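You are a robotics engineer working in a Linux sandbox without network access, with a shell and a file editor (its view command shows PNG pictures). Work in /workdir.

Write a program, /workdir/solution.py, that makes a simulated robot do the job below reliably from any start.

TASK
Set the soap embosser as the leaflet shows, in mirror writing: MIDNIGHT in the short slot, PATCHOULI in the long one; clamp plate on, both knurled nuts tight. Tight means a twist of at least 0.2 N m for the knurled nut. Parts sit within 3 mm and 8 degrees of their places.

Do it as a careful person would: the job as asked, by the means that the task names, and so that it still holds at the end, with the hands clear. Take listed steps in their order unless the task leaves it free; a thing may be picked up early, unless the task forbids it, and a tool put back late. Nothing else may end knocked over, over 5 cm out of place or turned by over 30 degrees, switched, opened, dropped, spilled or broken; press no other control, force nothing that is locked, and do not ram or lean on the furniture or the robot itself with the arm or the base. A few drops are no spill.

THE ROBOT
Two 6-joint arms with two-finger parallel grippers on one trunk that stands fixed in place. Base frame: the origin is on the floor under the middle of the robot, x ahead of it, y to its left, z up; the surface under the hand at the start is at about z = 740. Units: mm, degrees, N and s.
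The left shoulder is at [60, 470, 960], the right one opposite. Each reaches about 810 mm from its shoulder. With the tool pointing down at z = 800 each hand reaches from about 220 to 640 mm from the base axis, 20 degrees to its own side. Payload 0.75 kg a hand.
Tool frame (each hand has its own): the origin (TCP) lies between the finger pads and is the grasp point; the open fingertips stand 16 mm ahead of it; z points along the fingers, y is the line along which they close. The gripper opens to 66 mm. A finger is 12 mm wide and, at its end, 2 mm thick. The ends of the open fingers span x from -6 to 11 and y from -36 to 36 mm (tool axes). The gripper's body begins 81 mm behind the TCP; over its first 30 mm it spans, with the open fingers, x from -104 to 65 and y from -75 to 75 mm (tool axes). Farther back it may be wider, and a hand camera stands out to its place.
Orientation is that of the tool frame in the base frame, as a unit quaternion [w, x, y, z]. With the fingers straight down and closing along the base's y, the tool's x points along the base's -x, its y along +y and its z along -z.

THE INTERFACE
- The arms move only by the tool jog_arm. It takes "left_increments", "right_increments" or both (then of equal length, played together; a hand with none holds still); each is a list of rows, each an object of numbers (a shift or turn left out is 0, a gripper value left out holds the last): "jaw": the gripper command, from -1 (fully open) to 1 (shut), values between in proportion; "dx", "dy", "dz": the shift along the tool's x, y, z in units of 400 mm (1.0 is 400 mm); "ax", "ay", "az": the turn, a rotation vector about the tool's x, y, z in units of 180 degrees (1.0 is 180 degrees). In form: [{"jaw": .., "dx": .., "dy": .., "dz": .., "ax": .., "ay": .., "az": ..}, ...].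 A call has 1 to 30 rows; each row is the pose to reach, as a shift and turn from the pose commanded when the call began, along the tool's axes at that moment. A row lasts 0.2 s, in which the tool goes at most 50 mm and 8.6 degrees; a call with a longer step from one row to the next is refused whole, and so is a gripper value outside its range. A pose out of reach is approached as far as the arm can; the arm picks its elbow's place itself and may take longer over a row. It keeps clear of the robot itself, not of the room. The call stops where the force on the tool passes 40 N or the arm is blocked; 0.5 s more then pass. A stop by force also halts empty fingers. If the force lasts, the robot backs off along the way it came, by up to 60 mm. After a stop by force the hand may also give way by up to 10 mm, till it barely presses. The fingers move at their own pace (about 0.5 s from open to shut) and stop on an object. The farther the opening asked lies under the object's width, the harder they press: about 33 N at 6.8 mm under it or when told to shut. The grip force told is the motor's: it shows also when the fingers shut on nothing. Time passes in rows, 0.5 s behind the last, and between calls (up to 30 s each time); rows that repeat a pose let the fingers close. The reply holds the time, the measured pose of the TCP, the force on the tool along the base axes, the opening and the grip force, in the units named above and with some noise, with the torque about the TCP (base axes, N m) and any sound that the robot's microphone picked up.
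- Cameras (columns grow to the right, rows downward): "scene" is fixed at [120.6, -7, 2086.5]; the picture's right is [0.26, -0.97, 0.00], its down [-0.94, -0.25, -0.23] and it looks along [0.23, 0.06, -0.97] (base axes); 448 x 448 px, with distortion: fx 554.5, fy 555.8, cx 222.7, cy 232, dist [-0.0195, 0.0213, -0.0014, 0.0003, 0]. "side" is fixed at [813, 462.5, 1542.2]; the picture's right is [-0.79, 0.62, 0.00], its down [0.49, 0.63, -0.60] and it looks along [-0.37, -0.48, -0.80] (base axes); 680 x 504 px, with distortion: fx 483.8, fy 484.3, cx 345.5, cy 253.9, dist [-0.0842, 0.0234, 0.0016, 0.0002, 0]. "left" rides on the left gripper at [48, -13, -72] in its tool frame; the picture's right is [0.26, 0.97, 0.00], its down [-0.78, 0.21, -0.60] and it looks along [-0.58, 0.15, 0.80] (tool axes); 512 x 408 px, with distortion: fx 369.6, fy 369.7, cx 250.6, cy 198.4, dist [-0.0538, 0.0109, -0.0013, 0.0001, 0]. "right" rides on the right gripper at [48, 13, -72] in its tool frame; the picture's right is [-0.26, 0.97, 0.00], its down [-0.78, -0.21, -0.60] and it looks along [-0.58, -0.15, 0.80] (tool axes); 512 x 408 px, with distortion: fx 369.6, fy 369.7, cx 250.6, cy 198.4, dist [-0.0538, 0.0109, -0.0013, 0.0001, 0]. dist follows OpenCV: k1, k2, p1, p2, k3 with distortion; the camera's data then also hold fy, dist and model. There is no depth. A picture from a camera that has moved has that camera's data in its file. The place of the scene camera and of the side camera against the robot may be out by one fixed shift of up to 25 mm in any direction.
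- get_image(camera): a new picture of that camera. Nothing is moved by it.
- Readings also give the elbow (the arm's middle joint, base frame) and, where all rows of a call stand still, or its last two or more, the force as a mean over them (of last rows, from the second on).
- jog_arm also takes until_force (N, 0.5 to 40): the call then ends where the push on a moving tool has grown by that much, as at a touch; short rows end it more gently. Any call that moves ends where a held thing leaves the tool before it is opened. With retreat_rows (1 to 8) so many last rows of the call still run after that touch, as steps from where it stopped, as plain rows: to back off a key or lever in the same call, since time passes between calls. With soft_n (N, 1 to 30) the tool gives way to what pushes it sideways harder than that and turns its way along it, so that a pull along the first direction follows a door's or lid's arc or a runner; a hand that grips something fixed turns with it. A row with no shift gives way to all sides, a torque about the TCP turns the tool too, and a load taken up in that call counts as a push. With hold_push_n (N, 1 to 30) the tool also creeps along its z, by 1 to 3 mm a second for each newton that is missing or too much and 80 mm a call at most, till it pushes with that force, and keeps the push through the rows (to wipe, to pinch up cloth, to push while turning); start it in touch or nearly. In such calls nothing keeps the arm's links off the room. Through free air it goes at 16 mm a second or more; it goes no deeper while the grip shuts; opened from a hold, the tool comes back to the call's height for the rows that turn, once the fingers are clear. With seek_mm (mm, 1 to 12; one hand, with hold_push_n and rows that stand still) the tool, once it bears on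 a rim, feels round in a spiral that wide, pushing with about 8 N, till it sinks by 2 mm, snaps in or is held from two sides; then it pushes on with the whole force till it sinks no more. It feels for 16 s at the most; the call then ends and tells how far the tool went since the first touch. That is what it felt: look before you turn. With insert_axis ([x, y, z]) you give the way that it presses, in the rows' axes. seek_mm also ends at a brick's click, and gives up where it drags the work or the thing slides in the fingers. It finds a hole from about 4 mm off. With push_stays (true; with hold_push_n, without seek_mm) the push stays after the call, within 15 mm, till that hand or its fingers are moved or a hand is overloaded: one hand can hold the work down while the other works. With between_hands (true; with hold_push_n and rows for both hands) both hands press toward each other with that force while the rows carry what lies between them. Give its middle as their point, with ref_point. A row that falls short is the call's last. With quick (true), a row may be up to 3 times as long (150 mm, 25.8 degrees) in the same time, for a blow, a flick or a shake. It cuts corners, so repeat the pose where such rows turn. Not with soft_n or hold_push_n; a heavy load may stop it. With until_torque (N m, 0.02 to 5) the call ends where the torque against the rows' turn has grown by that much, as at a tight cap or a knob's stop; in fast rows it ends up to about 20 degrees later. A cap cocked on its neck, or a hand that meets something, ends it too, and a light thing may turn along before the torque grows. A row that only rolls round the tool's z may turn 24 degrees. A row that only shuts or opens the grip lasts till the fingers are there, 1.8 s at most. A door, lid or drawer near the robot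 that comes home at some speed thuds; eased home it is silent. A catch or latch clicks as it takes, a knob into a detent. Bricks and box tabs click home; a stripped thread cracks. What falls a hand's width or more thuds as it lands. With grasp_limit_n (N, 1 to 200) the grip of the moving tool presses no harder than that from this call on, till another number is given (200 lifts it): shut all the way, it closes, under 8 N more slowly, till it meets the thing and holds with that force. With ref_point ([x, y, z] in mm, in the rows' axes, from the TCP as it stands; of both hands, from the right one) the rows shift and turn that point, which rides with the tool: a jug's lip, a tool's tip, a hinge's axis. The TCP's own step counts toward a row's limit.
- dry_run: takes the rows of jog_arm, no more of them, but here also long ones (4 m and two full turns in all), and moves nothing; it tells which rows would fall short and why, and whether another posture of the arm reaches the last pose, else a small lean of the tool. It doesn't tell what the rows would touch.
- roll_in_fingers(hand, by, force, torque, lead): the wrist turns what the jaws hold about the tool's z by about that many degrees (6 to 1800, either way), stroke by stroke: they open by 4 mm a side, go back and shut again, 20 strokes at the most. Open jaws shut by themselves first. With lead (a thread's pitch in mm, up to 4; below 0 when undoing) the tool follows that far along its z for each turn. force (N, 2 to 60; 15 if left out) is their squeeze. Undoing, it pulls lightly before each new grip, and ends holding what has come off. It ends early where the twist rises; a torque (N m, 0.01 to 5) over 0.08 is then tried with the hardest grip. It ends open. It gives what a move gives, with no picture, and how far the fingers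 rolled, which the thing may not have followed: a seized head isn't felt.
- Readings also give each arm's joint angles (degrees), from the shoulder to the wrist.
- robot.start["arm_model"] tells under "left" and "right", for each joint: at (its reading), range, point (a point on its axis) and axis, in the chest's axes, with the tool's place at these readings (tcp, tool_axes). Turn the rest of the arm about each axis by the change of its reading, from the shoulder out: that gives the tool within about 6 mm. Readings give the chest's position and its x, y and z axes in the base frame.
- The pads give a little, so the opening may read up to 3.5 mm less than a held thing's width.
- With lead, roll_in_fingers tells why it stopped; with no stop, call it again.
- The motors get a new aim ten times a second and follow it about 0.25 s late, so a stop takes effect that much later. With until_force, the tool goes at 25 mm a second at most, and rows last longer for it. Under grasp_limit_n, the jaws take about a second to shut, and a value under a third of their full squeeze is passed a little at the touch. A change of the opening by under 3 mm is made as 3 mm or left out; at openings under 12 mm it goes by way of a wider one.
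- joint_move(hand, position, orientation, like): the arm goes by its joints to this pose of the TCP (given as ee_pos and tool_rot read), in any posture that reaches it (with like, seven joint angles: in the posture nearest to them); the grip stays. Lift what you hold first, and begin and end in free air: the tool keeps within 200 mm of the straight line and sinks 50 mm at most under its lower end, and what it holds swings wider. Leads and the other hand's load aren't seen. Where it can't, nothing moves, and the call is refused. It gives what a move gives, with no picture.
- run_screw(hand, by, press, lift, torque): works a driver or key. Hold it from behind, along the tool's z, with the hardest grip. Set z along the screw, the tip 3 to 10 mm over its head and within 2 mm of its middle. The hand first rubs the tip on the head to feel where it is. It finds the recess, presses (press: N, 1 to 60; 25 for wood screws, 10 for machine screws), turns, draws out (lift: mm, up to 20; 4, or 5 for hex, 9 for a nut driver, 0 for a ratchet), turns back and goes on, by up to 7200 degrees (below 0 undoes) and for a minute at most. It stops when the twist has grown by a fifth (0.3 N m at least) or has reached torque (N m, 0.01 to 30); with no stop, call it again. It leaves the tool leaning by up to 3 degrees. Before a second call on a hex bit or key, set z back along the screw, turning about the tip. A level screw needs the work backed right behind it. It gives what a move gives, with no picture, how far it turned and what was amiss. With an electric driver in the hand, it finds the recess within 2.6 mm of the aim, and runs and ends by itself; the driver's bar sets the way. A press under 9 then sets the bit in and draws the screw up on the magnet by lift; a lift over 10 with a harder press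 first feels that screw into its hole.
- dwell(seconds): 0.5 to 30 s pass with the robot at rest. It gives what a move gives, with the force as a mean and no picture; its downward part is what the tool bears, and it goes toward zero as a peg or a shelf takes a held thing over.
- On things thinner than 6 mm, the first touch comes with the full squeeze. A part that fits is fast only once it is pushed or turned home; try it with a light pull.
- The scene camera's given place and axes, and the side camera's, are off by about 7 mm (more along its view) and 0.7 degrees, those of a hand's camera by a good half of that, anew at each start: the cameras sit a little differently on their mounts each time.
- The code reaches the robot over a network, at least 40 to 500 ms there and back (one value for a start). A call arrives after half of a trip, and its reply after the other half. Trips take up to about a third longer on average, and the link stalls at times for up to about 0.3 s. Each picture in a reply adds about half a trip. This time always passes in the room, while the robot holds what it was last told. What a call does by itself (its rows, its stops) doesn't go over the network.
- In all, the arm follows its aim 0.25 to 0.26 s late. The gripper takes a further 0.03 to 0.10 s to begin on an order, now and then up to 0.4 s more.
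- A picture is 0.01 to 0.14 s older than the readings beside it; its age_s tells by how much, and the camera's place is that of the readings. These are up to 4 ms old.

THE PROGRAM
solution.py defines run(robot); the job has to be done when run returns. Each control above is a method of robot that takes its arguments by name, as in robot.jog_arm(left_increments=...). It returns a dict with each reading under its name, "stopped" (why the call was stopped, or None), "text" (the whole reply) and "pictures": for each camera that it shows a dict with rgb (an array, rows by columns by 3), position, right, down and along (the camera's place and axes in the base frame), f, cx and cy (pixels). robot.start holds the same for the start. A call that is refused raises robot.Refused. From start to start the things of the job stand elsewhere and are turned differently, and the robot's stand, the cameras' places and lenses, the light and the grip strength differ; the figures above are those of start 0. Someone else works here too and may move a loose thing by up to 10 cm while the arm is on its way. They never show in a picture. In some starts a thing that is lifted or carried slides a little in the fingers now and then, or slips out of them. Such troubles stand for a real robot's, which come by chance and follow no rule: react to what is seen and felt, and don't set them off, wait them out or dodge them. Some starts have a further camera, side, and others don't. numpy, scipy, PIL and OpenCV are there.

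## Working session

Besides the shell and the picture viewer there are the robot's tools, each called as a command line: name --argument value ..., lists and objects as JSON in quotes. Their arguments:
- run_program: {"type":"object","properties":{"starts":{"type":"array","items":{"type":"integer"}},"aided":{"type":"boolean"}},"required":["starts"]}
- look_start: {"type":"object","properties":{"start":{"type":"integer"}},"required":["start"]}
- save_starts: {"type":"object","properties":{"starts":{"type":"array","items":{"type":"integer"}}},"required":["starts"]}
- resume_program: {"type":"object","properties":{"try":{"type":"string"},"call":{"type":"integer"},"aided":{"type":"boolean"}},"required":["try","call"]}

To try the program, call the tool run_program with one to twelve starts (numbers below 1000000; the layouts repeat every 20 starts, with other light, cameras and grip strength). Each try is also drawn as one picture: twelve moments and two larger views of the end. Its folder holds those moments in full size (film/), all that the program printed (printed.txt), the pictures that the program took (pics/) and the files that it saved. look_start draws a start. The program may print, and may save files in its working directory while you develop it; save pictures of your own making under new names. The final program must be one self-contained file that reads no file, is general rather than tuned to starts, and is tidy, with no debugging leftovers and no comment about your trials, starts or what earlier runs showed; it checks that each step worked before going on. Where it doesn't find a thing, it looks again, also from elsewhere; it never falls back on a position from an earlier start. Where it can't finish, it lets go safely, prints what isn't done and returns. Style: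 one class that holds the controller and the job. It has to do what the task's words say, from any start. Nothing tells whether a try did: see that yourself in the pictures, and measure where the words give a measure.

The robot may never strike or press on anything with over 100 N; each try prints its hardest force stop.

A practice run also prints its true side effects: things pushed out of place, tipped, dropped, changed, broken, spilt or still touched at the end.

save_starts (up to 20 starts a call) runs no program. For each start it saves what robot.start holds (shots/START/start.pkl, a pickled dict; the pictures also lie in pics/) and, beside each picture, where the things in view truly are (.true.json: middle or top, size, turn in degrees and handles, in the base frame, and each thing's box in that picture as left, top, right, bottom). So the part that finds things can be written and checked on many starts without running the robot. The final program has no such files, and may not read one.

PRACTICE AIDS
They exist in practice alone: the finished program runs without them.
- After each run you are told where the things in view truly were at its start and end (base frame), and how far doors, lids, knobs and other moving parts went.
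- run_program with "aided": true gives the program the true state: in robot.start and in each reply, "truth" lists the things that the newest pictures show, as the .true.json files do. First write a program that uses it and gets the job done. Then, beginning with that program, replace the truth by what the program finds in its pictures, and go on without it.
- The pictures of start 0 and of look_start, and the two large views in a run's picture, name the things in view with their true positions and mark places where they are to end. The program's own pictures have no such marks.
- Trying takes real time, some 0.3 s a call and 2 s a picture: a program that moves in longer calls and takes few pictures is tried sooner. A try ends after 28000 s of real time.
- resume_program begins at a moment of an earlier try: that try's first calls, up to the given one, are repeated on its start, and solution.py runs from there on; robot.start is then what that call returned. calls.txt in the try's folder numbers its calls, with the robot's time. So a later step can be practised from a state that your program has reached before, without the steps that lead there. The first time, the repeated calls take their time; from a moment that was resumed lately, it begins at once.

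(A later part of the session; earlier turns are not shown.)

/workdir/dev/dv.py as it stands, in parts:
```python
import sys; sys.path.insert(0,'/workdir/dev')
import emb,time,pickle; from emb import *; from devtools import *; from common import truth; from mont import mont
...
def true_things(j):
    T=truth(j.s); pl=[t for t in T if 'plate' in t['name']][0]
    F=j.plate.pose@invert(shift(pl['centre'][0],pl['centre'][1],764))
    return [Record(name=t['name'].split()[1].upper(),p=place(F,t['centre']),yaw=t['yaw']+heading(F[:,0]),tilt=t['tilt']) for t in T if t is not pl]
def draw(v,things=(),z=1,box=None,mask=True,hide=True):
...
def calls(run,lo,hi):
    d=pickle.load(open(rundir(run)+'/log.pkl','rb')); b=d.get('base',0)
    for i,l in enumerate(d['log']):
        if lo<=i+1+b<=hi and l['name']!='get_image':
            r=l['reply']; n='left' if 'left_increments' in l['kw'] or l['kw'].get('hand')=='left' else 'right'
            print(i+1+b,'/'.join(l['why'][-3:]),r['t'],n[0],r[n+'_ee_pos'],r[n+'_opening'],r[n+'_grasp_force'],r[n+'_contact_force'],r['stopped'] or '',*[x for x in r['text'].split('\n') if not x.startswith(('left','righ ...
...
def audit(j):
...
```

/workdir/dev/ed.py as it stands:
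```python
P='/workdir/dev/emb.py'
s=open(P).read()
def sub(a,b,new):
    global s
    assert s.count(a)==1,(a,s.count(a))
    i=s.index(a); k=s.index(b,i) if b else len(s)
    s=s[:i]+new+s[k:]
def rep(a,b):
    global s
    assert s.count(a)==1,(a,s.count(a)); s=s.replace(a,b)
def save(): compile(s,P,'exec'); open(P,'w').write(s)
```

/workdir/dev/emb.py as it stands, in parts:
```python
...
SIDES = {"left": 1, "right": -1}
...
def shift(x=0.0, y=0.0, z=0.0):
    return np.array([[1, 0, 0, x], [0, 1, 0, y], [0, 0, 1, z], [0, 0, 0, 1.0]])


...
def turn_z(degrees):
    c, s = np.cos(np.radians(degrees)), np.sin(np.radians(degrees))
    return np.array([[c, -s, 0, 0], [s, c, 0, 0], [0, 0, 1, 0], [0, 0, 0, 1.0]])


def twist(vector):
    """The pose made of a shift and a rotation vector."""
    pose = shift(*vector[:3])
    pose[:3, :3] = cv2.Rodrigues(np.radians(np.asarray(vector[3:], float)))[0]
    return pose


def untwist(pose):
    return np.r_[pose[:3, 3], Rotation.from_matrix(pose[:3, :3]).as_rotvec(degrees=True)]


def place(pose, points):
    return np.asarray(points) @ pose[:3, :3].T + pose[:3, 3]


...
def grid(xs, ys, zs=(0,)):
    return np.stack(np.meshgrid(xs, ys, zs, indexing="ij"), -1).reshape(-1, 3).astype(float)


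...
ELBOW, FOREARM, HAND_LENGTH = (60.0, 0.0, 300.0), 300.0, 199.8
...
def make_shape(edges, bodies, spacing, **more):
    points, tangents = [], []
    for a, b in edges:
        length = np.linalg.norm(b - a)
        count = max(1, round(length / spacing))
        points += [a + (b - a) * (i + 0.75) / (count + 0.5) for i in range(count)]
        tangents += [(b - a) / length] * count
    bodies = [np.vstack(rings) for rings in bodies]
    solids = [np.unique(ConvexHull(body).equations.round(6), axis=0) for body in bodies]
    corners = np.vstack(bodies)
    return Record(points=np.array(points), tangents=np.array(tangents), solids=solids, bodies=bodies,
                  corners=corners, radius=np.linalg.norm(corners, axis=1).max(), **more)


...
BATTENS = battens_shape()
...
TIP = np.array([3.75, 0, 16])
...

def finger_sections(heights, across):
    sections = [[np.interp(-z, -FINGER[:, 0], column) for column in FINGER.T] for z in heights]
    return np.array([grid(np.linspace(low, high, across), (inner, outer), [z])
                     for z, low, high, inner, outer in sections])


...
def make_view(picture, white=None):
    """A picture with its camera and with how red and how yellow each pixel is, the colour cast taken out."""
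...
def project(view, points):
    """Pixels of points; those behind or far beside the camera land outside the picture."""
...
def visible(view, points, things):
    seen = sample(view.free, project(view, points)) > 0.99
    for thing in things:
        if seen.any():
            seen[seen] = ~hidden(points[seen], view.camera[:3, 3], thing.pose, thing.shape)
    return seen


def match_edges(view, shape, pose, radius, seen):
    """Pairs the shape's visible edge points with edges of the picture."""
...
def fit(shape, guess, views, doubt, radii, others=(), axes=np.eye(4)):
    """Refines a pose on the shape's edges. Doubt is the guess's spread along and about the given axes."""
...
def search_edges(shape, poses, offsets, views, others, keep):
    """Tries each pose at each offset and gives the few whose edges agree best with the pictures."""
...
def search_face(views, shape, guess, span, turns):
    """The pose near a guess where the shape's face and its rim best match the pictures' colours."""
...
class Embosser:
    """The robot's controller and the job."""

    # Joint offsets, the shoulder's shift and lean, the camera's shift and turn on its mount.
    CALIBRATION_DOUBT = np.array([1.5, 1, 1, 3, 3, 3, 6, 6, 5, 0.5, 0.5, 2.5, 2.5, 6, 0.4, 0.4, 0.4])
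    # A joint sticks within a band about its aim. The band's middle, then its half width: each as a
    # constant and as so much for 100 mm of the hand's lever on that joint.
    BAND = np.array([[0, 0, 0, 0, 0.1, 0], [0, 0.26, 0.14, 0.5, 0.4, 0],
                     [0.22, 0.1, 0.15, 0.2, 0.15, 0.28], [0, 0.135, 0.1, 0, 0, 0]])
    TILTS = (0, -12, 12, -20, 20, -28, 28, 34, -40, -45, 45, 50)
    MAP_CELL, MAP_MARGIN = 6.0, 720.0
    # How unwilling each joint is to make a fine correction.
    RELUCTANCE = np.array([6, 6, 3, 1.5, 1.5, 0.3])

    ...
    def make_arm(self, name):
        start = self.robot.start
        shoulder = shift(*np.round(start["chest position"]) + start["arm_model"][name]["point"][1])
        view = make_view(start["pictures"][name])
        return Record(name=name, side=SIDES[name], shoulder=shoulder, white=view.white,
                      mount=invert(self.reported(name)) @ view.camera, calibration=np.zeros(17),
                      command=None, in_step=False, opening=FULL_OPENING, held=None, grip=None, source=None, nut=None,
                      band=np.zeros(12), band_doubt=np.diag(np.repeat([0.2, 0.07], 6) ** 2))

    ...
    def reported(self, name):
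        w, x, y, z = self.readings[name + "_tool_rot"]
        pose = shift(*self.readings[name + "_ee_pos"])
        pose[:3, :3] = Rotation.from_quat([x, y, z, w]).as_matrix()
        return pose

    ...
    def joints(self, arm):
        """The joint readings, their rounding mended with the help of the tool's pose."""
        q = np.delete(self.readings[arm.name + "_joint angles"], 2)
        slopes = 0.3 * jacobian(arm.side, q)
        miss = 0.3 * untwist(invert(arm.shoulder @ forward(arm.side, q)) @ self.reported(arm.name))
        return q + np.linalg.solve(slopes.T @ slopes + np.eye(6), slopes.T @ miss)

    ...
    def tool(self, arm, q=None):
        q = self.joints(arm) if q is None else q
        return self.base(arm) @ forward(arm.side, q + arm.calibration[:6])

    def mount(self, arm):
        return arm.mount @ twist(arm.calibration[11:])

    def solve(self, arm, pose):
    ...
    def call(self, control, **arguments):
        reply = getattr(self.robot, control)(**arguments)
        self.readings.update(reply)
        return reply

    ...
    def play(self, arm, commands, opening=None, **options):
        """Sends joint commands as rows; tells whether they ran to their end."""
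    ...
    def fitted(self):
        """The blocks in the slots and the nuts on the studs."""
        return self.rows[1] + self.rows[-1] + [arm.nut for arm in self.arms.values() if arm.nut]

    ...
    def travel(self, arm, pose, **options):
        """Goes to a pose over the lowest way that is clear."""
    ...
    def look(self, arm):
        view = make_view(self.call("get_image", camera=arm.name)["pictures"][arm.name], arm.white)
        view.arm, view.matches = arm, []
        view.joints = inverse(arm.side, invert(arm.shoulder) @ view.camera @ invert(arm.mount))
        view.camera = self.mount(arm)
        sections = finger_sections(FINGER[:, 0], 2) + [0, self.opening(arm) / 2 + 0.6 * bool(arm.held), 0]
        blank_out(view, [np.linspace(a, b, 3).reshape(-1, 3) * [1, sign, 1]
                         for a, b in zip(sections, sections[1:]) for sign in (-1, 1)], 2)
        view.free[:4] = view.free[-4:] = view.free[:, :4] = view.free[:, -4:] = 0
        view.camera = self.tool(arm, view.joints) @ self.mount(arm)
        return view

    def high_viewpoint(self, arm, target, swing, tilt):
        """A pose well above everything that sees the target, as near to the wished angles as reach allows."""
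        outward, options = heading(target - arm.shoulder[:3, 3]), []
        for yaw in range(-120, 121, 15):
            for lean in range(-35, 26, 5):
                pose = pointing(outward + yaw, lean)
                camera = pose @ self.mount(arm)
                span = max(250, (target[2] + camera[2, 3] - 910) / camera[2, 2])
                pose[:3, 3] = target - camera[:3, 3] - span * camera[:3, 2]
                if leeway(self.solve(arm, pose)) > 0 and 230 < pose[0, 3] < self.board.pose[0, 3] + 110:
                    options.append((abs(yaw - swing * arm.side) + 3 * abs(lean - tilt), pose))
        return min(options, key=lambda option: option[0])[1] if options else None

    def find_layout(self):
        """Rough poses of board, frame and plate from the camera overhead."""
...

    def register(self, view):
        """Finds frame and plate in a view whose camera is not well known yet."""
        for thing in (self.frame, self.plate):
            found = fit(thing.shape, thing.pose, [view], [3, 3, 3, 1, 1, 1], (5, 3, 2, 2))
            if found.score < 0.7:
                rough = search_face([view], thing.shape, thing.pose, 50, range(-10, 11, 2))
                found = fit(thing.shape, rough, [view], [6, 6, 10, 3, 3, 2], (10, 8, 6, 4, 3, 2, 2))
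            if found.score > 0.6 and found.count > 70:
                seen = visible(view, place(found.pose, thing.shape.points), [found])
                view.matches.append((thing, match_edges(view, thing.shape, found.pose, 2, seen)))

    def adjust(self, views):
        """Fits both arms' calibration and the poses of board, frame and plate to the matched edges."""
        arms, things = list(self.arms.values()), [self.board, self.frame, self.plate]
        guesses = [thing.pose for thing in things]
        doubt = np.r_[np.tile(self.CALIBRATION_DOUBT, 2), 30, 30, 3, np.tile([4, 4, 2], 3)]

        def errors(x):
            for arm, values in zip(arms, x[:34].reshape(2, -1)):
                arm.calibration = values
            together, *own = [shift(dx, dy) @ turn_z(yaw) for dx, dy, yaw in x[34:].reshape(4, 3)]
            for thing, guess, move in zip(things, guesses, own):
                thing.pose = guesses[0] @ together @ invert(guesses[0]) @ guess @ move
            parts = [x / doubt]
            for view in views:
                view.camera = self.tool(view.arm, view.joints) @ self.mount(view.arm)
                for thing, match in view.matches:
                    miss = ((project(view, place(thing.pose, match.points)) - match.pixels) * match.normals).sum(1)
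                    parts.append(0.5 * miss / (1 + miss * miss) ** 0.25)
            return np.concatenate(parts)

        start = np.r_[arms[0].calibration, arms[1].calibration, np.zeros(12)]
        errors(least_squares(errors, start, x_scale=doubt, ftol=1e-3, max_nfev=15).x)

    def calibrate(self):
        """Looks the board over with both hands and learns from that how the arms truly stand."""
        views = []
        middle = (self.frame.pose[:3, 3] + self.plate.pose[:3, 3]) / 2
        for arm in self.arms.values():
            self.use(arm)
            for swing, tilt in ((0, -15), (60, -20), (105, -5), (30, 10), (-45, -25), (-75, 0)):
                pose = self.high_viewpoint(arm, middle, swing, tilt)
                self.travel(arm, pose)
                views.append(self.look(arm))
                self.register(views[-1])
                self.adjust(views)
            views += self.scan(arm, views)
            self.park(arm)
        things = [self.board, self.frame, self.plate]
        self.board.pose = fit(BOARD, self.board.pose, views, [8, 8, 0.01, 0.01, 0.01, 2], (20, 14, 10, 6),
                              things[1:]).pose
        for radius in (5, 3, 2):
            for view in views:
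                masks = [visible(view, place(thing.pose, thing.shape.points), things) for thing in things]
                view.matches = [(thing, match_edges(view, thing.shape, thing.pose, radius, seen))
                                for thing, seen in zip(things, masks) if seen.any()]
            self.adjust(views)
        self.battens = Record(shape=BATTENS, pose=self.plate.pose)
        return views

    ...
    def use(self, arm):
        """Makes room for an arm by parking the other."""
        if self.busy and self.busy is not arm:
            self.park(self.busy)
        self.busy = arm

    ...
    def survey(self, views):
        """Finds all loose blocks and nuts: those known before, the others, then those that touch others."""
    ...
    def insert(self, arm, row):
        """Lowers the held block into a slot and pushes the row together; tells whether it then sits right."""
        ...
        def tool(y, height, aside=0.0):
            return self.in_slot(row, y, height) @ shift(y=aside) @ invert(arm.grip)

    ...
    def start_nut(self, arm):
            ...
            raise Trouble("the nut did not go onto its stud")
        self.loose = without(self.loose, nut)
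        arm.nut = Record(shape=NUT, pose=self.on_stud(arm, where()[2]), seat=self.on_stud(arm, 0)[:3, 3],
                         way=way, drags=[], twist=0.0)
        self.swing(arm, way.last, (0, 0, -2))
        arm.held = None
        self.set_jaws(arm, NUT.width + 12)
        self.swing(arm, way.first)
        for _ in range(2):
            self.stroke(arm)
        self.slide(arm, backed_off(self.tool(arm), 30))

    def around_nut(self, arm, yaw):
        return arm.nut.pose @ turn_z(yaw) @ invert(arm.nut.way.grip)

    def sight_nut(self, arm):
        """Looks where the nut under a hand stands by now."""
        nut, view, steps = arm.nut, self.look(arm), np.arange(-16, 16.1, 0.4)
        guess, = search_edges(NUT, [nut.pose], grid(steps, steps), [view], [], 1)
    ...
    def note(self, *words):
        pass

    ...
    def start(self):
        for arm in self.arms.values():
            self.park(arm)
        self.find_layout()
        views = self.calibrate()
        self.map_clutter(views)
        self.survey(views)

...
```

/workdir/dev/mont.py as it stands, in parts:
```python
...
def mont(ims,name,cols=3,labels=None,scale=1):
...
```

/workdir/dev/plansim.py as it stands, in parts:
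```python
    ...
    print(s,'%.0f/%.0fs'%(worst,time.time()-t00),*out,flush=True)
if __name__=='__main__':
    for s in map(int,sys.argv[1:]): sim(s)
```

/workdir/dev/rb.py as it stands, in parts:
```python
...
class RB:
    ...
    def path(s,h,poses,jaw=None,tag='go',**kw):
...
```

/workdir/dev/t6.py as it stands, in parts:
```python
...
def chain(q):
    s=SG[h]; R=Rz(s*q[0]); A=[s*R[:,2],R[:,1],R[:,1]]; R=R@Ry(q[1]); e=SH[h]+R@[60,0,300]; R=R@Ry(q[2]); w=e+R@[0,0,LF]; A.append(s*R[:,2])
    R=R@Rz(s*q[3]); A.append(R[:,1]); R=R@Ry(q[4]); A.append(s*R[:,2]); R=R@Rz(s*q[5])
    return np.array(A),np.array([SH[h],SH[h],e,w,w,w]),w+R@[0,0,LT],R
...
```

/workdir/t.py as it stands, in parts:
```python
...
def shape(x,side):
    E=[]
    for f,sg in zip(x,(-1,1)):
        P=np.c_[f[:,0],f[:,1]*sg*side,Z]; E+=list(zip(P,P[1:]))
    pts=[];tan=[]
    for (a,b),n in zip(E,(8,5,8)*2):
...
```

```bash
cd /workdir; export OMP_NUM_THREADS=1; cp dev/emb.py dev/emb_016.py; cat > e.py <<'E'
import sys; sys.path.insert(0,'/workdir/dev')
from ed import rep,sub,save
rep('''    corners = np.vstack(bodies)
    return Record(points=np.array(points)''','''    corners = np.vstack(bodies or points)
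    return Record(points=np.array(points)''')
rep('''def finger_sections(heights, across):''','''def fingertips_shape(side):
    """The outline of the open fingers' ends as their hand's camera sees it, about the middle between the tips."""
    near = [(-10.05, -35.3, -8), (-1.15, -32.85, 16), (8.85, -32.95, 16), (13.35, -35.65, -8)]
    far = [(-9.8, 35.35, -8), (-1.05, 32.8, 16), (8.95, 32.75, 16), (13.65, 34.85, -8)]
    chains = np.array([near, far]) * [1, side, 1] - TIP
    return make_shape([edge for chain in chains for edge in zip(chain, chain[1:])], [], 2)


def finger_sections(heights, across):''')
rep('''    # Joint offsets, the shoulder's shift and lean, the camera's shift and turn on its mount.
    CALIBRATION_DOUBT = np.array([1.5, 1, 1, 3, 3, 3, 6, 6, 5, 0.5, 0.5, 2.5, 2.5, 6, 0.4, 0.4, 0.4])
''','''    # Joint offsets, the shoulder's shift and lean, the camera's shift and turn about the fingertips.
    CALIBRATION_DOUBT = np.array([1.5, 1, 1, 3, 3, 3, 6, 6, 5, 0.5, 0.5, 0.15, 0.15, 0.15, 0.4, 0.4, 0.4])
''')
rep('''        return arm.mount @ twist(arm.calibration[11:])
''','''        return shift(*TIP) @ twist(arm.calibration[11:]) @ shift(*-TIP) @ arm.mount
''')
rep('''        view = make_view(start["pictures"][name])
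        return Record(name=name, side=SIDES[name], shoulder=shoulder, white=view.white,
                      mount=invert(self.reported(name)) @ view.camera, calibration=np.zeros(17),
''','''        view = make_view(start["pictures"][name])
        mount = invert(self.reported(name)) @ view.camera
        return Record(name=name, side=SIDES[name], shoulder=shoulder, white=view.white,
                      told_mount=mount, mount=mount, calibration=np.zeros(17),
''')
rep("@ view.camera @ invert(arm.mount))","@ view.camera @ invert(arm.told_mount))")
rep('''    def high_viewpoint(self''','''    def find_fingers(self, arm):
        """Learns how a hand's camera sits on its mount from where it sees the fingertips; tells whether it could."""
        view = make_view(self.call("get_image", camera=arm.name)["pictures"][arm.name], arm.white)
        view.camera, shape, steps = arm.told_mount, fingertips_shape(arm.side), np.arange(-14, 14.1, 0.4)
        poses = [shift(*TIP + depth * view.camera[:3, 2]) for depth in np.arange(-24, 24.1, 1)]
        guesses = search_edges(shape, poses, grid(steps, steps) @ view.camera[:3, :3].T, [view], [], 3)
        found = max((fit(shape, guess, [view], [2, 2, 2, 0.4, 0.4, 0.4], (5, 3, 2, 2)) for guess in guesses),
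                    key=lambda found: found.score)
        self.note("fingers", arm.name, found.score, untwist(invert(shift(*TIP)) @ found.pose))
        if found.score > 0.7:
            arm.mount = shift(*TIP) @ invert(found.pose) @ arm.told_mount
        return found.score > 0.7

    def high_viewpoint(self''')
sub("    def register(self, view):","    def adjust(self, views):",'''    def register(self, view):
        """Finds frame and plate in a view whose camera is not well known yet."""
        for thing in (self.frame, self.plate):
            found = fit(thing.shape, thing.pose, [view], [3, 3, 3, 1, 1, 1], (5, 3, 2, 2))
            if found.score < 0.7:
                rough = search_face([view], thing.shape, thing.pose, 50, range(-10, 11, 2))
                found = fit(thing.shape, rough, [view], [6, 6, 10, 3, 3, 2], (10, 8, 6, 4, 3, 2, 2))
            found = max((fit(thing.shape, found.pose @ shift(y=along), [view], [3, 3, 6, 2, 2, 1], (5, 4, 3, 2))
                         for along in range(-18, 19, 3)), key=lambda found: found.score)
            if found.score > 0.6 and found.count > 70:
                seen = visible(view, place(found.pose, thing.shape.points), [found])
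                view.matches.append((thing, match_edges(view, thing.shape, found.pose, 2, seen)))

''')
rep('''            self.use(arm)
            for swing, tilt in ((0, -15), (60, -20), (105, -5), (30, 10), (-45, -25), (-75, 0)):
                pose = self.high_viewpoint(arm, middle, swing, tilt)
                self.travel(arm, pose)
''','''            self.use(arm)
            angles = ((0, -15), (60, -20), (105, -5), (30, 10), (-45, -25), (-75, 0))
            poses = [self.high_viewpoint(arm, middle, swing, tilt) for swing, tilt in angles]
            for pose in poses:
                self.travel(arm, pose)
                if self.find_fingers(arm):
                    break
            for pose in poses:
                self.travel(arm, pose)
''')
rep("for radius in (5, 3, 2):\n            for view in views:","for radius in (8, 5, 3, 2):\n            for view in views:")
save()
E
python e.py; cat > dev/recal.py <<'E'
import sys; sys.path.insert(0,'/workdir/dev')
from dv import *
def recal(run):
    "calibrates anew on the recorded pictures"
    r=Replay(run); j=Embosser(r); j.s=int(r.dir.split('start')[1].split('_')[0])%20
    idx=[i for i in r.num if r.log[i]['kw']['camera']!='scene' and 'calibrate' in r.log[i]['why']]
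    Q={n:dict(cal=[i for i in idx if r.log[i]['kw']['camera']==n and 'scan' not in r.log[i]['why'] and 'find_fingers' not in r.log[i]['why']],scan=[i for i in idx if r.log[i]['kw']['camera']==n and 'scan' in r.log[i]['why']][1:]) for n in SIDES}
    sc=[i for i in r.num if r.log[i]['kw']['camera']=='scene'][0]; mode=['cal']
    def get_image(camera):
        if camera=='scene': return r.reply(sc)
        q=Q[camera][mode[0]]; i=q[0] if 'find_fingers' in [f.name for f in traceback.extract_stack()] else q.pop(0)
        return r.reply(i)
    j.robot=Record(get_image=get_image); j.travel=j.park=j.use=lambda *a,**k:None; j.high_viewpoint=lambda *a:None
    def scan(arm,earlier):
        mode[0]='scan'; V=[j.look(arm) for _ in list(Q[arm.name]['scan'])]; mode[0]='cal'; return V
    j.scan=scan; j.close_views=lambda *a:[]; j.notes=[]; j.note=lambda *w:j.notes.append(w)
    j.find_layout(); V=j.calibrate(); return j,V
def digits(j,V):
    th=[j.board,j.frame,j.plate]; out=[]
    for v in V:
        e=''
        for t in th:
            seen=visible(v,place(t.pose,t.shape.points),th)
            e+='%d'%min(9,10*np.exp(-match_edges(v,t.shape,t.pose,2,seen).offsets**2).sum()/seen.sum()) if seen.sum()>20 else '-'
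        out.append(e)
    return ' '.join(out)
if __name__=='__main__':
    for run in sys.argv[1:]:
        t=time.time(); j,V=recal(run); t1=time.time()-t
        print(run,'%.0fs'%t1,[(round(float(w[2]),2)) for w in j.notes if w[0]=='fingers'],untwist(invert(j.plate.pose)@j.frame.pose)[[0,1,5]],j.plate.pose[:2,3].round(),digits(j,V))
        j.survey(V); print('    ',len(j.loose),audit(j),np.round(np.sort([t.score for t in j.loose]),2)[::4],flush=True)
E
(python dev/recal.py 016_start{4,9,0,2,8} > /tmp/a.txt 2>&1 &  python dev/recal.py 016_start{18,11,12,14,16} > /tmp/b.txt 2>&1; wait); cat /tmp/a.txt /tmp/b.txt | cut -c1-260
```

```text
016_start4 15s [0.89, 0.88] [110.18   0.08  -0.03] [350. -39.] 698 588 599 599 778 778 489 799 6-9 698 6-- 8-9 7-- 7-- 8-- 86- 7-- 678 599 888 888 668 688 698 61- 4-- 689 7-- 9-7 7-- 6-- 78-
     20 | + nut.80 nut.75 E.70 L.63 I.65 [0.59 0.61 0.64 0.69 0.7 ]
016_start9 14s [0.8, 0.79] [110.28  -0.02  -0.01] [447.  52.] 598 698 799 679 898 768 44- 41- 5-- 8-- 79- 34- 1-1 5-7 8-- 6-7 --- 13- 699 689 578 688 889 899 877 79- 78- 6-- 788 5-- 5-- 8-8
     17 -I(403,198) -D(559,203) !G>None~ !T>None -C(406,245) | + nut.78 nut.69 L.68 I.61 E.52 [0.43 0.6  0.62 0.65 0.78]
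016_start0 14s [0.74, 0.91] [110.15   0.04  -0.04] [346.  53.] 589 799 789 578 788 689 5-- 79- 8-8 7-9 4-9 6-- 88- 67- 5-- 8-6 6-- 88- 598 599 599 699 699 499 89- 899 9-8 4-- 7-- 8-8 67- 7-- 7--
     20 | + nut.79 nut.78 I.63 L.62 E.62 [0.59 0.62 0.66 0.67 0.7 ]
016_start2 15s [0.79, 0.94] [110.25   0.03  -0.01] [343. 157.] 589 888 789 589 688 798 7-- 88- 7-- 9-- 588 7-- 6-9 6-9 5-8 --- 779 788 699 799 788 587 699 699 89- 77- 99- 899 8-9 7-8 6-6 988 8--
     20 | + nut.81 nut.74 L.70 E.68 I.67 [0.58 0.65 0.67 0.7  0.71]
016_start8 13s [0.91, 0.83] [110.14   0.09  -0.01] [337.  58.] 698 688 888 698 698 899 788 8-9 8-9 5-- 7-- 898 8-- 899 64- 6-- 7-- 598 498 598 699 898 699 99- 9-- 899 7-- 8-9 6-- 8-7 89- 8-- 8--
     20 | + nut.86 nut.82 L.69 I.67 E.63 [0.54 0.64 0.66 0.68 0.73]
016_start18 18s [0.93, 0.94] [110.3    0.11  -0.02] [392.  10.] 135 421 588 678 684 576 43- 574 6-6 543 4-- 5-4 5-3 35- 67- 54- 3-- 5-- 699 699 699 699 788 599 8-- 79- 799 9-- 68- 9-9 8-- 7-- 7-- 78-
     19 -G(341,197) | + nut.87 I.71 nut.64 L.63 ?.46 [0.54 0.6  0.62 0.64 0.72]
016_start11 15s [0.83, 0.85] [110.21  -0.01   0.02] [441.  55.] -98 599 699 599 698 699 69- 68- 69- 5-- 6-- 7-9 7-9 7-- 7-- 886 799 7-8 599 499 599 589 789 789 899 79- 989 7-- 5-9 67- 8-7 5-- 9--
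     20 | + nut.85 nut.81 ~.74 L.71 E.70 [0.67 0.69 0.72 0.74 0.76]
016_start12 15s [0.86, 0.87] [110.19  -0.1   -0.02] [394.  11.] 488 699 788 699 787 699 6-- 78- 78- 8-- 6-- 8-9 898 5-- 7-9 899 8-7 8-- 598 699 799 599 888 789 8-- 689 5-- 79- 7-7 5-- 788 74- 4--
     20 | + nut.77 L.76 E.70 nut.66 ~.59 [0.51 0.59 0.66 0.71 0.75]
016_start14 13s [0.87, 0.9] [110.09   0.02   0.  ] [343.   6.] 699 699 799 398 999 699 898 7-9 799 6-9 6-- 6-- 7-- 78- 7-- 488 788 699 -98 599 788 699 6-- 999 6-- 8-8 9-- 88- 7-7 7-- 788 9--
     20 | + nut.86 nut.80 I.72 E.72 L.66 [0.64 0.66 0.69 0.72 0.76]
016_start16 14s [0.83, 0.94] [110.16   0.12  -0.01] [347. 155.] 699 898 799 499 798 789 5-- 88- 9-- 8-- 799 7-9 8-9 8-- 799 878 6-7 --- 598 799 599 788 799 899 78- 7-- 49- 8-9 6-- 789 79- 8-8 6-7 778
     20 | + nut.84 nut.81 I.72 E.71 L.68 [0.67 0.69 0.71 0.74 0.76]
```

```bash
cd /workdir; export OMP_NUM_THREADS=1; cat > t.py <<'E'
import sys; sys.path.insert(0,'/workdir/dev')
from recal import *
for s in (18,9):
    j,V=recal('016_start%d'%s); th=[j.board,j.frame,j.plate]; a=j.arms['left']; print(s,a.calibration.round(1))
    r=Replay('016_start%d'%s)
    for v in V:
        if v.arm is not a: continue
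        d=np.zeros(6)
        for R in (12,9,6,4,3,2):
            v.camera=j.tool(a,v.joints+d)@j.mount(a); M=[]
            for t in th:
                seen=visible(v,place(t.pose,t.shape.points),th)
                if seen.any(): M.append((t,match_edges(v,t.shape,t.pose,R,seen)))
            def res(x):
                v.camera=j.tool(a,v.joints+x)@j.mount(a); o=[x/np.array([.15,.15,.15,.5,.5,.5])]
                for t,m in M:
                    e=((project(v,place(t.pose,m.points))-m.pixels)*m.normals).sum(1); o.append(.5*e/(1+e*e)**.25)
                return np.concatenate(o)
            d=least_squares(res,d).x
        v.camera=j.tool(a,v.joints+d)@j.mount(a)
        print(v.joints.round().astype(int),d.round(1),digits(j,[v]))
E
python t.py
```

```text
18 [ 0.2  1.2 -0.7 -3.9  2.8 -2.2  1.1 -3.6  3.5  0.2 -0.4  0.3 -0.1 -0.4  0.1 -0.5  0.1]
[54 50 42  1 99  3] [ 0.1 -0.1 -0.  -0.2  0.   0.1] 698
[ 54  58  26  10 101  36] [ 0.1 -0.   0.  -0.1  0.3  0.7] 699
[57 54 35  8 92 51] [-0.1 -0.  -0.   0.1  0.1  0.2] 599
[63 32 81 -4 57 46] [-0.1 -0.  -0.   0.2  0.1 -0.3] 599
[ 52  56  29  -6 102 -47] [ 0.1 -0.1 -0.  -0.1  0.2  0.3] 898
[ 42  49  46   4  81 -85] [ 0.1  0.   0.  -0.1 -0.1  0.2] 799
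[ 33  60  27  -9  98 -61] [0.2 0.2 0.1 0.2 0.  0.3] 79-
[ 37  37  69 -12  90 -37] [ 0.   0.1  0.  -0.2 -0.2 -0.1] 899
[ 60  23  92 -11  81 -33] [ 0.  -0.   0.  -0.2  0.2 -0.2] 8-9
[ 45  21  97 -16  75 -46] [ 0.1  0.1  0.1 -0.4 -0.2 -0.2] 898
[ 47   3 123 -16  68 -41] [ 0.  -0.  -0.  -0.2  0.1 -0.2] 4--
[ 51  17 104   0  81  -8] [-0.   0.   0.  -0.3  0.2 -0.1] 8-9
[57 44 56 21 95 44] [-0.  -0.  -0.  -0.1  0.1  0. ] 899
[36 58 29  7 99 20] [ 0.1  0.   0.  -0.   0.   0.4] 78-
[ 29  57  29  16 100  49] [ 0.  -0.  -0.   0.1 -0.   0.2] 79-
[27 41 61 28 83 68] [ 0.   0.  -0.  -0.1 -0.2  0.1] 77-
[ 29   5 121  35  52  78] [-0.   0.   0.  -0.3  0.1  0.1] 8--
[ 29  58  29   0 110 -12] [ 0.   0.   0.   0.1  0.  -0.1] 8--
9 [ 2.  -0.  -0.4 -4.1 -3.7 -8.5 -3.  -2.2 -0.4  0.5  0.2 -0.1  0.1 -0.2 -0.  -0.4  0.1]
[ 47  50  41   1 104   3] [-0.  0.  0.  0. -0. -0.] 799
[47 57 29 10 99 69] [ 0.   0.   0.  -0.1  0.  -0.1] 899
[52 51 42  7 90 74] [-0.  -0.   0.   0.1 -0.   0. ] 899
[56 29 87 -5 58 53] [-0.1 -0.  -0.   0.2 -0.  -0.1] 699
[ 50  56  32 -18 110 -50] [ 0.1  0.   0.  -0.1 -0.  -0. ] 898
[ 35  40  63   4  80 -75] [ 0.1 -0.  -0.1 -0.2  0.   0.2] 889
[ 23  57  39  13  82 -47] [ 0.1 -0.  -0.  -0.1  0.1 -0.2] 79-
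[ 25  59  29   1 100 -23] [ 0.  -0.   0.  -0.1  0.3 -0.4] 79-
[ 21  56  33   2 104  -5] [ 0.  -0.  -0.  -0.1  0.1 -0.2] 9--
[ 20  49  47  -1 112  -4] [ 0.   0.   0.  -0.1 -0.1  0. ] 9--
[ 28  50  46 -12 107 -33] [ 0.  0.  0. -0. -0.  0.] 89-
[ 16  59  28 -15 102 -66] [ 0.1  0.   0.   0.1  0.3 -0.4] 89-
[ 48  26  89 -11  89 -27] [ 0.  -0.1  0.   1.   0.5  0.5] 4-4
[ 25  25  89 -11  89 -26] [-0.  -0.1 -0.  -0.   0.1  0. ] 8-9
[ 32  10 113 -16  77 -35] [-0.   0.   0.   0.  -0.   0.1] 8--
[28 22 96 29 77 69] [-0.   0.   0.  -0.  -0.   0.1] 7-9
[ 16  12 110  34  61  89] [-0.   0.   0.  -0.1  0.   0. ] ---
[ 19  59  28  28 104  82] [-0.1 -0.4 -0.2 -0.3 -0.2 -0.6] 79-
```

```bash
cd /workdir; export OMP_NUM_THREADS=1; cat > e.py <<'E'
import sys; sys.path.insert(0,'/workdir/dev')
from ed import rep,sub,save
sub("        for radius in (8, 5, 3, 2):\n","        self.battens = Record(",'''        for _ in range(2):
            for view in views:
                self.align(view)
                masks = [visible(view, place(thing.pose, thing.shape.points), things) for thing in things]
                view.matches = [(thing, match_edges(view, thing.shape, thing.pose, 2, seen))
                                for thing, seen in zip(things, masks) if seen.any()]
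            self.adjust(views)
        for view in views:
            self.align(view)
''')
rep('''    def calibrate(self):''','''    def align(self, view):
        """Corrects a view's camera, for what the arm's model leaves out, by the edges of board, frame and plate."""
        things, points, tangents = [self.board, self.frame, self.plate], [], []
        wrist = view.camera @ invert(self.mount(view.arm)) @ shift(z=-HAND_LENGTH)
        for thing in things:
            seen = visible(view, place(thing.pose, thing.shape.points), things + self.fitted())
            local = invert(wrist) @ thing.pose
            points.append(place(local, thing.shape.points[seen]))
            tangents.append(thing.shape.tangents[seen] @ local[:3, :3].T)
        scene = Record(points=np.vstack(points), tangents=np.vstack(tangents), solids=[])
        if len(scene.points):
            found = max((fit(scene, wrist, [view], [1, 1, 1, 0.3, 0.3, 0.3], radii)
                         for radii in ((12, 9, 6, 4, 3, 2), (6, 4, 3, 2), (3, 2))), key=lambda found: found.score)
            view.camera = wrist @ invert(found.pose) @ view.camera

    def calibrate(self):''')
save()
E
python e.py; (python dev/recal.py 016_start{4,9,0,2,8} > /tmp/a.txt 2>&1 &  python dev/recal.py 016_start{18,11,12,14,16} > /tmp/b.txt 2>&1; wait); cat /tmp/a.txt /tmp/b.txt | cut -c1-260 | awk '/start(9|18) /{print;next} /^016/{print $1,$2;next} {print}'
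```

```text
016_start4 16s
     20 | + nut.82 nut.78 I.73 L.72 E.71 [0.61 0.68 0.7  0.72 0.74]
016_start9 14s [0.8, 0.79] [110.32  -0.03  -0.02] [448.  52.] 799 899 899 599 898 889 79- 89- 9-- 9-- 89- 89- 3-5 8-9 9-- 7-9 --- 52- 699 689 578 688 889 899 989 89- 79- 8-- 999 6-- 7-- 9-8
     17 -I(403,198) -D(560,203) -G(590,304) !C>None | + nut.84 nut.76 L.66 I.62 E.53 [0.55 0.62 0.64 0.69 0.84]
016_start0 13s
     20 | + nut.84 nut.80 I.68 E.62 L.58 [0.58 0.64 0.66 0.68 0.69]
016_start2 14s
     20 | + nut.78 I.70 E.68 nut.67 L.61 [0.56 0.62 0.67 0.68 0.7 ]
016_start8 14s
     20 | + nut.87 nut.82 L.73 E.69 I.68 [0.53 0.65 0.67 0.7  0.73]
016_start18 17s [0.93, 0.94] [110.23   0.23   0.  ] [391.  10.] 698 699 599 599 798 799 79- 899 8-9 798 6-- 8-9 799 68- 79- 76- 8-- 8-- 699 599 599 699 799 699 8-- 79- 899 9-- 89- 9-9 8-- 7-- 9-- 98-
     20 | + nut.85 nut.76 L.72 I.71 E.64 [0.58 0.65 0.7  0.72 0.75]
016_start11 12s
     20 | + nut.84 nut.78 ~.71 L.69 E.68 [0.62 0.68 0.7  0.72 0.76]
016_start12 13s
     20 | + nut.81 nut.80 L.76 E.72 ~.62 [0.62 0.69 0.72 0.75 0.77]
016_start14 13s
     20 | + nut.85 nut.79 I.74 E.71 L.67 [0.66 0.67 0.7  0.71 0.75]
016_start16 12s
     20 | + nut.85 nut.76 E.73 I.70 L.68 [0.58 0.68 0.7  0.73 0.75]
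```

```bash
cd /workdir; export OMP_NUM_THREADS=1; cat > t.py <<'E'
import sys; sys.path.insert(0,'/workdir/dev')
from recal import *
j,V=recal('016_start9'); th=[j.board,j.frame,j.plate]
T=[Record(shape=BLOCK,pose=shift(*t.p)@turn_z(t.yaw)) for t in true_things(j)]
mont([draw(V[i],th+T,mask=False) for i in (12,16,17)],'/workdir/v/a.png',3,None,.8)
r=Replay('016_start9')
for i in r.num:
    l=r.log[i]
    if 'calibrate' in l['why'] and l['kw']['camera']=='left' and 'scan' in l['why']:
        p=l['reply']['pictures']['left']; b=r.log[i-1]['reply']
        print(i+1,p.get('age_s'),np.array(l['reply'].get('left_joint angles',b.get('left_joint angles'))),np.array(p['position'])-np.array(b['left_ee_pos']) if 'left_ee_pos' in b else '',b.get('stopped'))
E
python t.py
```

```text
18 0.103 None  None
20 0.109 [ 23.3  57.    0.   38.3  12.6  82.6 -46.7] [-26.1  56.1  62.7] None
22 0.109 [ 24.9  59.6   0.   27.9   1.3 100.  -23.1] [-32.5  25.6  77.4] None
24 0.119 [ 21.1  56.6   0.   32.8   2.1 104.1  -5.5] [-31.1   7.2  81.5] None
26 0.105 [ 19.7  49.3   0.   46.8  -1.2 112.1  -3.6] [-12.7  -7.2  86.1] None
28 0.095 [ 27.9  50.    0.   45.8 -12.3 107.2 -32.6] [-14.9   6.   86.3] None
30 0.108 [ 15.8  59.    0.   27.6 -15.2 102.  -66.2] [-14.8  23.7  83. ] None
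32 0.108 [ 48.   26.4   0.   89.2 -11.2  89.2 -26.5] [-12.6   8.6  86.5] None
34 0.121 [ 25.6  25.7   0.   88.5 -11.4  88.6 -26.1] [-17.2   4.3  86. ] None
36 0.114 [ 32.   10.7   0.  112.9 -16.3  76.8 -34.7] [-15.2  10.2  85.6] None
38 0.109 [28.  21.7  0.  96.1 28.7 76.6 68.9] [ 12.5 -18.5  84.4] None
40 0.122 [ 15.9  12.3   0.  110.5  34.2  61.2  89.2] [24.6 -8.3 83.6] None
42 0.122 [ 18.9  58.4   0.   28.6  28.1 103.5  82.2] [ 13.9 -17.1  85. ] None
```

View /workdir/v/a.png

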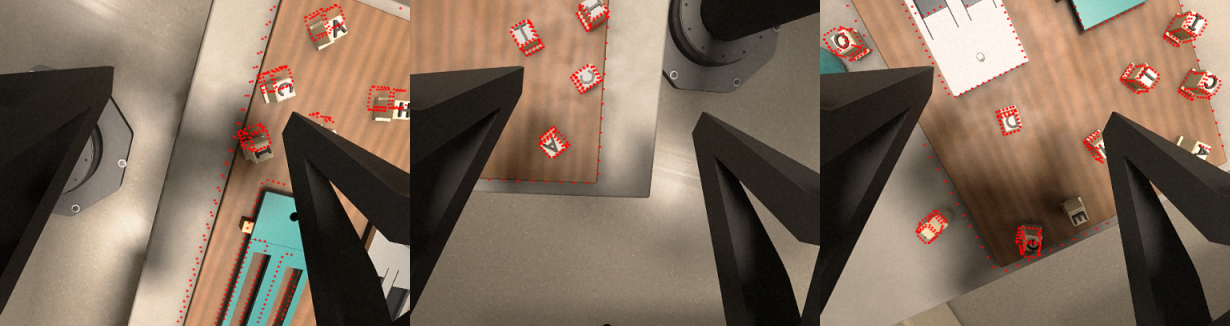

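```bash
cd /workdir; export OMP_NUM_THREADS=1; cat > t.py <<'E'
import sys; sys.path.insert(0,'/workdir/dev')
from dv import *
for s in (9,18,4,0,2,8,11,12,14,16):
    r=Replay('016_start%d'%s); j=Embosser(r); out=[]
    for i,l in enumerate(r.log):
        if l['name']=='get_image' and l['kw']['camera']!='scene':
            n=l['kw']['camera']; p=l['reply']['pictures'][n]; c=shift(*p['position']); c[:3,:3]=np.array([p['right'],p['down'],p['along']]).T
            d=untwist(invert(j.reported(n)@j.arms[n].told_mount)@c)
            out.append((np.linalg.norm(d[:3]),np.linalg.norm(d[3:]),i+1,p['age_s']))
        j.readings.update(l['reply'])
    o=np.array(out); print(s,len(o),'age %.2f'%o[:,3].mean(),np.percentile(o[:,0],[50,90,97]),np.percentile(o[:,1],[50,90,97]),[(int(c),round(float(a),1),round(float(b),1)) for a,b,c,_ in o[np.argsort(-o[:,0])[:5]]])
    if s==9: print([(int(c),round(float(a),1)) for a,b,c,_ in o[:20]])
E
python t.py
```

```text
9 217 age 0.11 [0.81 1.32 1.48] [0.12 0.16 0.19] [(215, 1.6, 0.1), (208, 1.6, 0.1), (463, 1.5, 0.1), (287, 1.5, 0.2), (233, 1.5, 0.1)]
[(7, 0.6), (9, 0.2), (11, 0.7), (13, 0.1), (15, 1.1), (17, 1.0), (18, 1.0), (20, 1.2), (22, 0.7), (24, 0.5), (26, 0.2), (28, 0.8), (30, 1.0), (32, 0.8), (34, 0.8), (36, 0.9), (38, 0.6), (40, 1.0), (42, 0.8), (46, 0.4)]
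18 766 age 0.04 [0.86 1.41 1.58] [0.17 0.27 0.3 ] [(1601, 2.1, 0.2), (1067, 1.9, 0.2), (1647, 1.9, 0.3), (1862, 1.8, 0.3), (1996, 1.8, 0.2)]
4 437 age 0.04 [0.84 1.3  1.56] [0.14 0.21 0.24] [(860, 2.0, 0.2), (212, 1.8, 0.2), (1086, 1.7, 0.2), (781, 1.7, 0.2), (1074, 1.7, 0.2)]
0 416 age 0.04 [0.87 1.41 1.66] [0.15 0.25 0.29] [(124, 2.2, 0.2), (365, 1.9, 0.2), (1168, 1.9, 0.2), (565, 1.8, 0.2), (1149, 1.8, 0.2)]
2 397 age 0.03 [1.03 1.46 1.69] [0.09 0.15 0.18] [(1227, 2.0, 0.1), (1285, 1.9, 0.2), (544, 1.9, 0.2), (333, 1.9, 0.1), (169, 1.9, 0.1)]
8 390 age 0.04 [0.68 1.09 1.24] [0.15 0.23 0.26] [(725, 1.6, 0.2), (359, 1.5, 0.2), (1031, 1.4, 0.2), (267, 1.4, 0.2), (670, 1.4, 0.3)]
11 307 age 0.04 [0.71 1.03 1.22] [0.14 0.21 0.25] [(316, 3.0, 0.7), (438, 1.8, 0.1), (1040, 1.5, 0.1), (1061, 1.5, 0.3), (510, 1.4, 0.2)]
12 349 age 0.03 [0.59 0.91 1.14] [0.12 0.21 0.24] [(300, 1.4, 0.2), (974, 1.4, 0.3), (203, 1.3, 0.1), (370, 1.3, 0.1), (71, 1.3, 0.2)]
14 397 age 0.12 [0.73 1.12 1.33] [0.13 0.19 0.22] [(364, 3.0, 0.5), (964, 1.8, 0.4), (499, 1.6, 0.1), (567, 1.5, 0.2), (427, 1.5, 0.1)]
16 397 age 0.03 [0.9  1.31 1.58] [0.12 0.19 0.21] [(576, 1.9, 0.1), (321, 1.9, 0.3), (328, 1.9, 0.0), (378, 1.8, 0.1), (722, 1.8, 0.1)]
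```

```bash
cd /workdir; export OMP_NUM_THREADS=1; cat > t.py <<'E'
import sys; sys.path.insert(0,'/workdir/dev')
from recal import *
j,V=recal('016_start9'); th=[j.board,j.frame,j.plate]; a=j.arms['left']
r=Replay('016_start9')
for i,c in ((12,31),(17,41),(11,29),(13,33)):
    v=V[i]; best=None
    for d1 in np.arange(-2,2.1,.5):
        d=np.array([d1,0,0,0,0,0.])
        v.camera=j.tool(a,v.joints+d)@j.mount(a); j.align(v); print(i,d1,digits(j,[v]),end='; ')
    l=r.log[c-1]; rows=l['kw']['left_increments']; print('\n',len(rows),l['reply']['t'],r.log[c-3]['reply']['t'],l['reply']['text'][-150:].replace('\n','|'))
E
python t.py
```

```text
12 -2.0 0-2; 12 -1.5 0-2; 12 -1.0 1-3; 12 -0.5 0-2; 12 0.0 3-5; 12 0.5 3-5; 12 1.0 4-4; 12 1.5 5-4; 12 2.0 4-2; 
 11 56.8 53.7 llow a turn about the tool's z of: [140.0, -200.0]|chest position: [-0.1, -0.1, 960.0]|chest axes: [[1.0, 0.0, 0.0], [0.0, 1.0, 0.0], [0.0, 0.0, 1.0]]
17 -2.0 42-; 17 -1.5 42-; 17 -1.0 42-; 17 -0.5 53-; 17 0.0 52-; 17 0.5 30-; 17 1.0 201; 17 1.5 200; 17 2.0 202; 
 11 73.5 70.5 allow a turn about the tool's z of: [250.0, -90.0]|chest position: [-0.1, -0.1, 960.0]|chest axes: [[1.0, 0.0, 0.0], [0.0, 1.0, 0.0], [0.0, 0.0, 1.0]]
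11 -2.0 1--; 11 -1.5 12-; 11 -1.0 11-; 11 -0.5 33-; 11 0.0 89-; 11 0.5 58-; 11 1.0 59-; 11 1.5 45-; 11 2.0 32-; 
 11 53.7 50.7 llow a turn about the tool's z of: [100.0, -240.0]|chest position: [-0.1, -0.1, 960.0]|chest axes: [[1.0, 0.0, 0.0], [0.0, 1.0, 0.0], [0.0, 0.0, 1.0]]
13 -2.0 2-0; 13 -1.5 2-0; 13 -1.0 3-0; 13 -0.5 8-8; 13 0.0 8-9; 13 0.5 5-3; 13 1.0 2-1; 13 1.5 3-2; 13 2.0 4-2; 
 11 59.8 56.8 llow a turn about the tool's z of: [140.0, -200.0]|chest position: [-0.1, -0.1, 960.0]|chest axes: [[1.0, 0.0, 0.0], [0.0, 1.0, 0.0], [0.0, 0.0, 1.0]]
```

```bash
cd /workdir; export OMP_NUM_THREADS=1; cat > t.py <<'E'
import sys; sys.path.insert(0,'/workdir/dev')
from recal import *
j,V=recal('016_start9'); th=[j.board,j.frame,j.plate]; a=j.arms['left']
for i in (12,17):
    v=V[i]; way=V[i-1].joints-v.joints
    for t in np.arange(-.02,.09,.01):
        v.camera=j.tool(a,v.joints+t*way)@j.mount(a); j.align(v); print('%.2f'%t,digits(j,[v]),end='; ')
    print(way.round())
E
python t.py
```

```text
-0.02 7-5; -0.01 3-5; 0.00 3-5; 0.01 0-2; 0.02 0-3; 0.03 0-2; 0.04 0-3; 0.05 0-2; 0.06 0-2; 0.07 0-3; 0.08 1-3; [-32.  33. -61.  -4.  13. -40.]
-0.02 53-; -0.01 53-; 0.00 52-; 0.01 52-; 0.02 22-; 0.03 22-; 0.04 22-; 0.05 32-; 0.06 32-; 0.07 21-; 0.08 323; [ -3. -46.  82.   6. -42.   7.]
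```

```bash
cd /workdir; export OMP_NUM_THREADS=1; cat > e.py <<'E'
import sys; sys.path.insert(0,'/workdir/dev')
from ed import rep,sub,save
rep('''        """Corrects a view's camera, for what the arm's model leaves out, by the edges of board, frame and plate."""
''','''        """Corrects a view's camera by the edges of board, frame and plate; tells whether they agree with it."""
''')
sub("        if len(scene.points):\n","    def calibrate(self):",'''        if len(scene.points) < 15:
            return True
        found = max((fit(scene, wrist, [view], [1, 1, 1, 0.3, 0.3, 0.3], radii)
                     for radii in ((12, 9, 6, 4, 3, 2), (6, 4, 3, 2), (3, 2))), key=lambda found: found.score)
        view.camera = wrist @ invert(found.pose) @ view.camera
        return found.score > 0.5

''')
rep('''        for view in views:
            self.align(view)
        self.battens = Record(shape=BATTENS, pose=self.plate.pose)
        return views
''','''        self.battens = Record(shape=BATTENS, pose=self.plate.pose)
        return [view for view in views if self.align(view)]
''')
rep("done = self.play(arm, commands[1:] + commands[-1:], **options)","done = self.play(arm, commands[1:] + commands[-1:] * (3 if pace > 20 else 1), **options)")
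save()
E
python e.py; sed -i 's/t1=time.time()-t/t1=time.time()-t; print(len(V),end=" ")/' dev/recal.py; (python dev/recal.py 016_start{9,0} > /tmp/a.txt 2>&1 &  python dev/recal.py 016_start{18,4} > /tmp/b.txt 2>&1; wait); cat /tmp/a.txt /tmp/b.txt | cut -c1-260 | awk '/016_/{print $1,$2;next} {print}'; grep -n "TROUBLE\|found" runs/016_start{2,4,16}/notes.txt | cut -c6-120 | head -40
```

```text
30 016_start9
     20 | + nut.84 nut.76 E.68 L.66 I.62 [0.57 0.64 0.67 0.7  0.72]
33 016_start0
     20 | + nut.84 nut.80 I.68 E.62 L.58 [0.58 0.64 0.66 0.68 0.69]
34 016_start18
     20 | + nut.85 nut.76 L.72 I.71 E.64 [0.58 0.65 0.7  0.72 0.75]
32 016_start4
     20 | + nut.82 nut.78 I.73 L.72 E.71 [0.61 0.68 0.7  0.72 0.74]
016_start2/notes.txt:213:417 TROUBLE it is not where it should be
016_start2/notes.txt:226:483 found nut nut O U L ? I H E
016_start2/notes.txt:448:909 TROUBLE the nut did not go onto its stud
016_start2/notes.txt:450:974 found nut nut E
016_start2/notes.txt:480:1051 TROUBLE it slipped out of the fingers
016_start2/notes.txt:482:1116 found E
016_start2/notes.txt:485:1116 TROUBLE no nut was found
016_start2/notes.txt:487:1173 found E
016_start2/notes.txt:490:1173 TROUBLE no nut was found
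016_start2/notes.txt:492:1231 found E
016_start2/notes.txt:495:1231 TROUBLE no nut was found
016_start2/notes.txt:497:1294 found E
016_start2/notes.txt:500:1294 TROUBLE no nut was found
016_start2/notes.txt:502:1351 found E
016_start2/notes.txt:505:1351 TROUBLE no nut was found
016_start4/notes.txt:115:326 TROUBLE no block with that letter was found
016_start4/notes.txt:119:386 found nut G H O E I P T A T nut U C ? L I
016_start4/notes.txt:145:446 TROUBLE it did not go into its slot
016_start4/notes.txt:148:516 found nut G H O E P T A T nut U C L I ? I
016_start4/notes.txt:176:579 TROUBLE it did not go into its slot
016_start4/notes.txt:179:651 found nut G H O E P T A T nut U C L I ? I
016_start4/notes.txt:205:714 TROUBLE it did not go into its slot
016_start4/notes.txt:208:785 found nut G H O E P T A T nut U C L ? I ? I ?
016_start4/notes.txt:214:796 TROUBLE it slipped out of the fingers
016_start4/notes.txt:216:892 found nut G H O E P T A T nut U C L ? I M I
016_start4/notes.txt:271:1017 TROUBLE no block with that letter was found
016_start4/notes.txt:274:1093 found nut G H O E P T A T nut U C L H N I
016_start4/notes.txt:276:1093 TROUBLE no block with that letter was found
016_start4/notes.txt:278:1162 found nut G H O E P T A T nut U C L H I
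016_start4/notes.txt:280:1162 TROUBLE no block with that letter was found
016_start4/notes.txt:282:1222 found nut G H O E P T A T nut U C L H I
016_start4/notes.txt:284:1222 TROUBLE no block with that letter was found
016_start4/notes.txt:286:1276 found nut G H O E P T A T nut U C L H I
016_start4/notes.txt:288:1276 TROUBLE no block with that letter was found
016_start4/notes.txt:290:1329 found nut G H O E P T A T nut U C L H I
016_start4/notes.txt:292:1329 TROUBLE no block with that letter was found
016_start16/notes.txt:328:671 TROUBLE the frame is not where it was
016_start16/notes.txt:347:737 found nut nut E
016_start16/notes.txt:389:832 TROUBLE the nut is not on its stud
016_start16/notes.txt:391:892 found E
```

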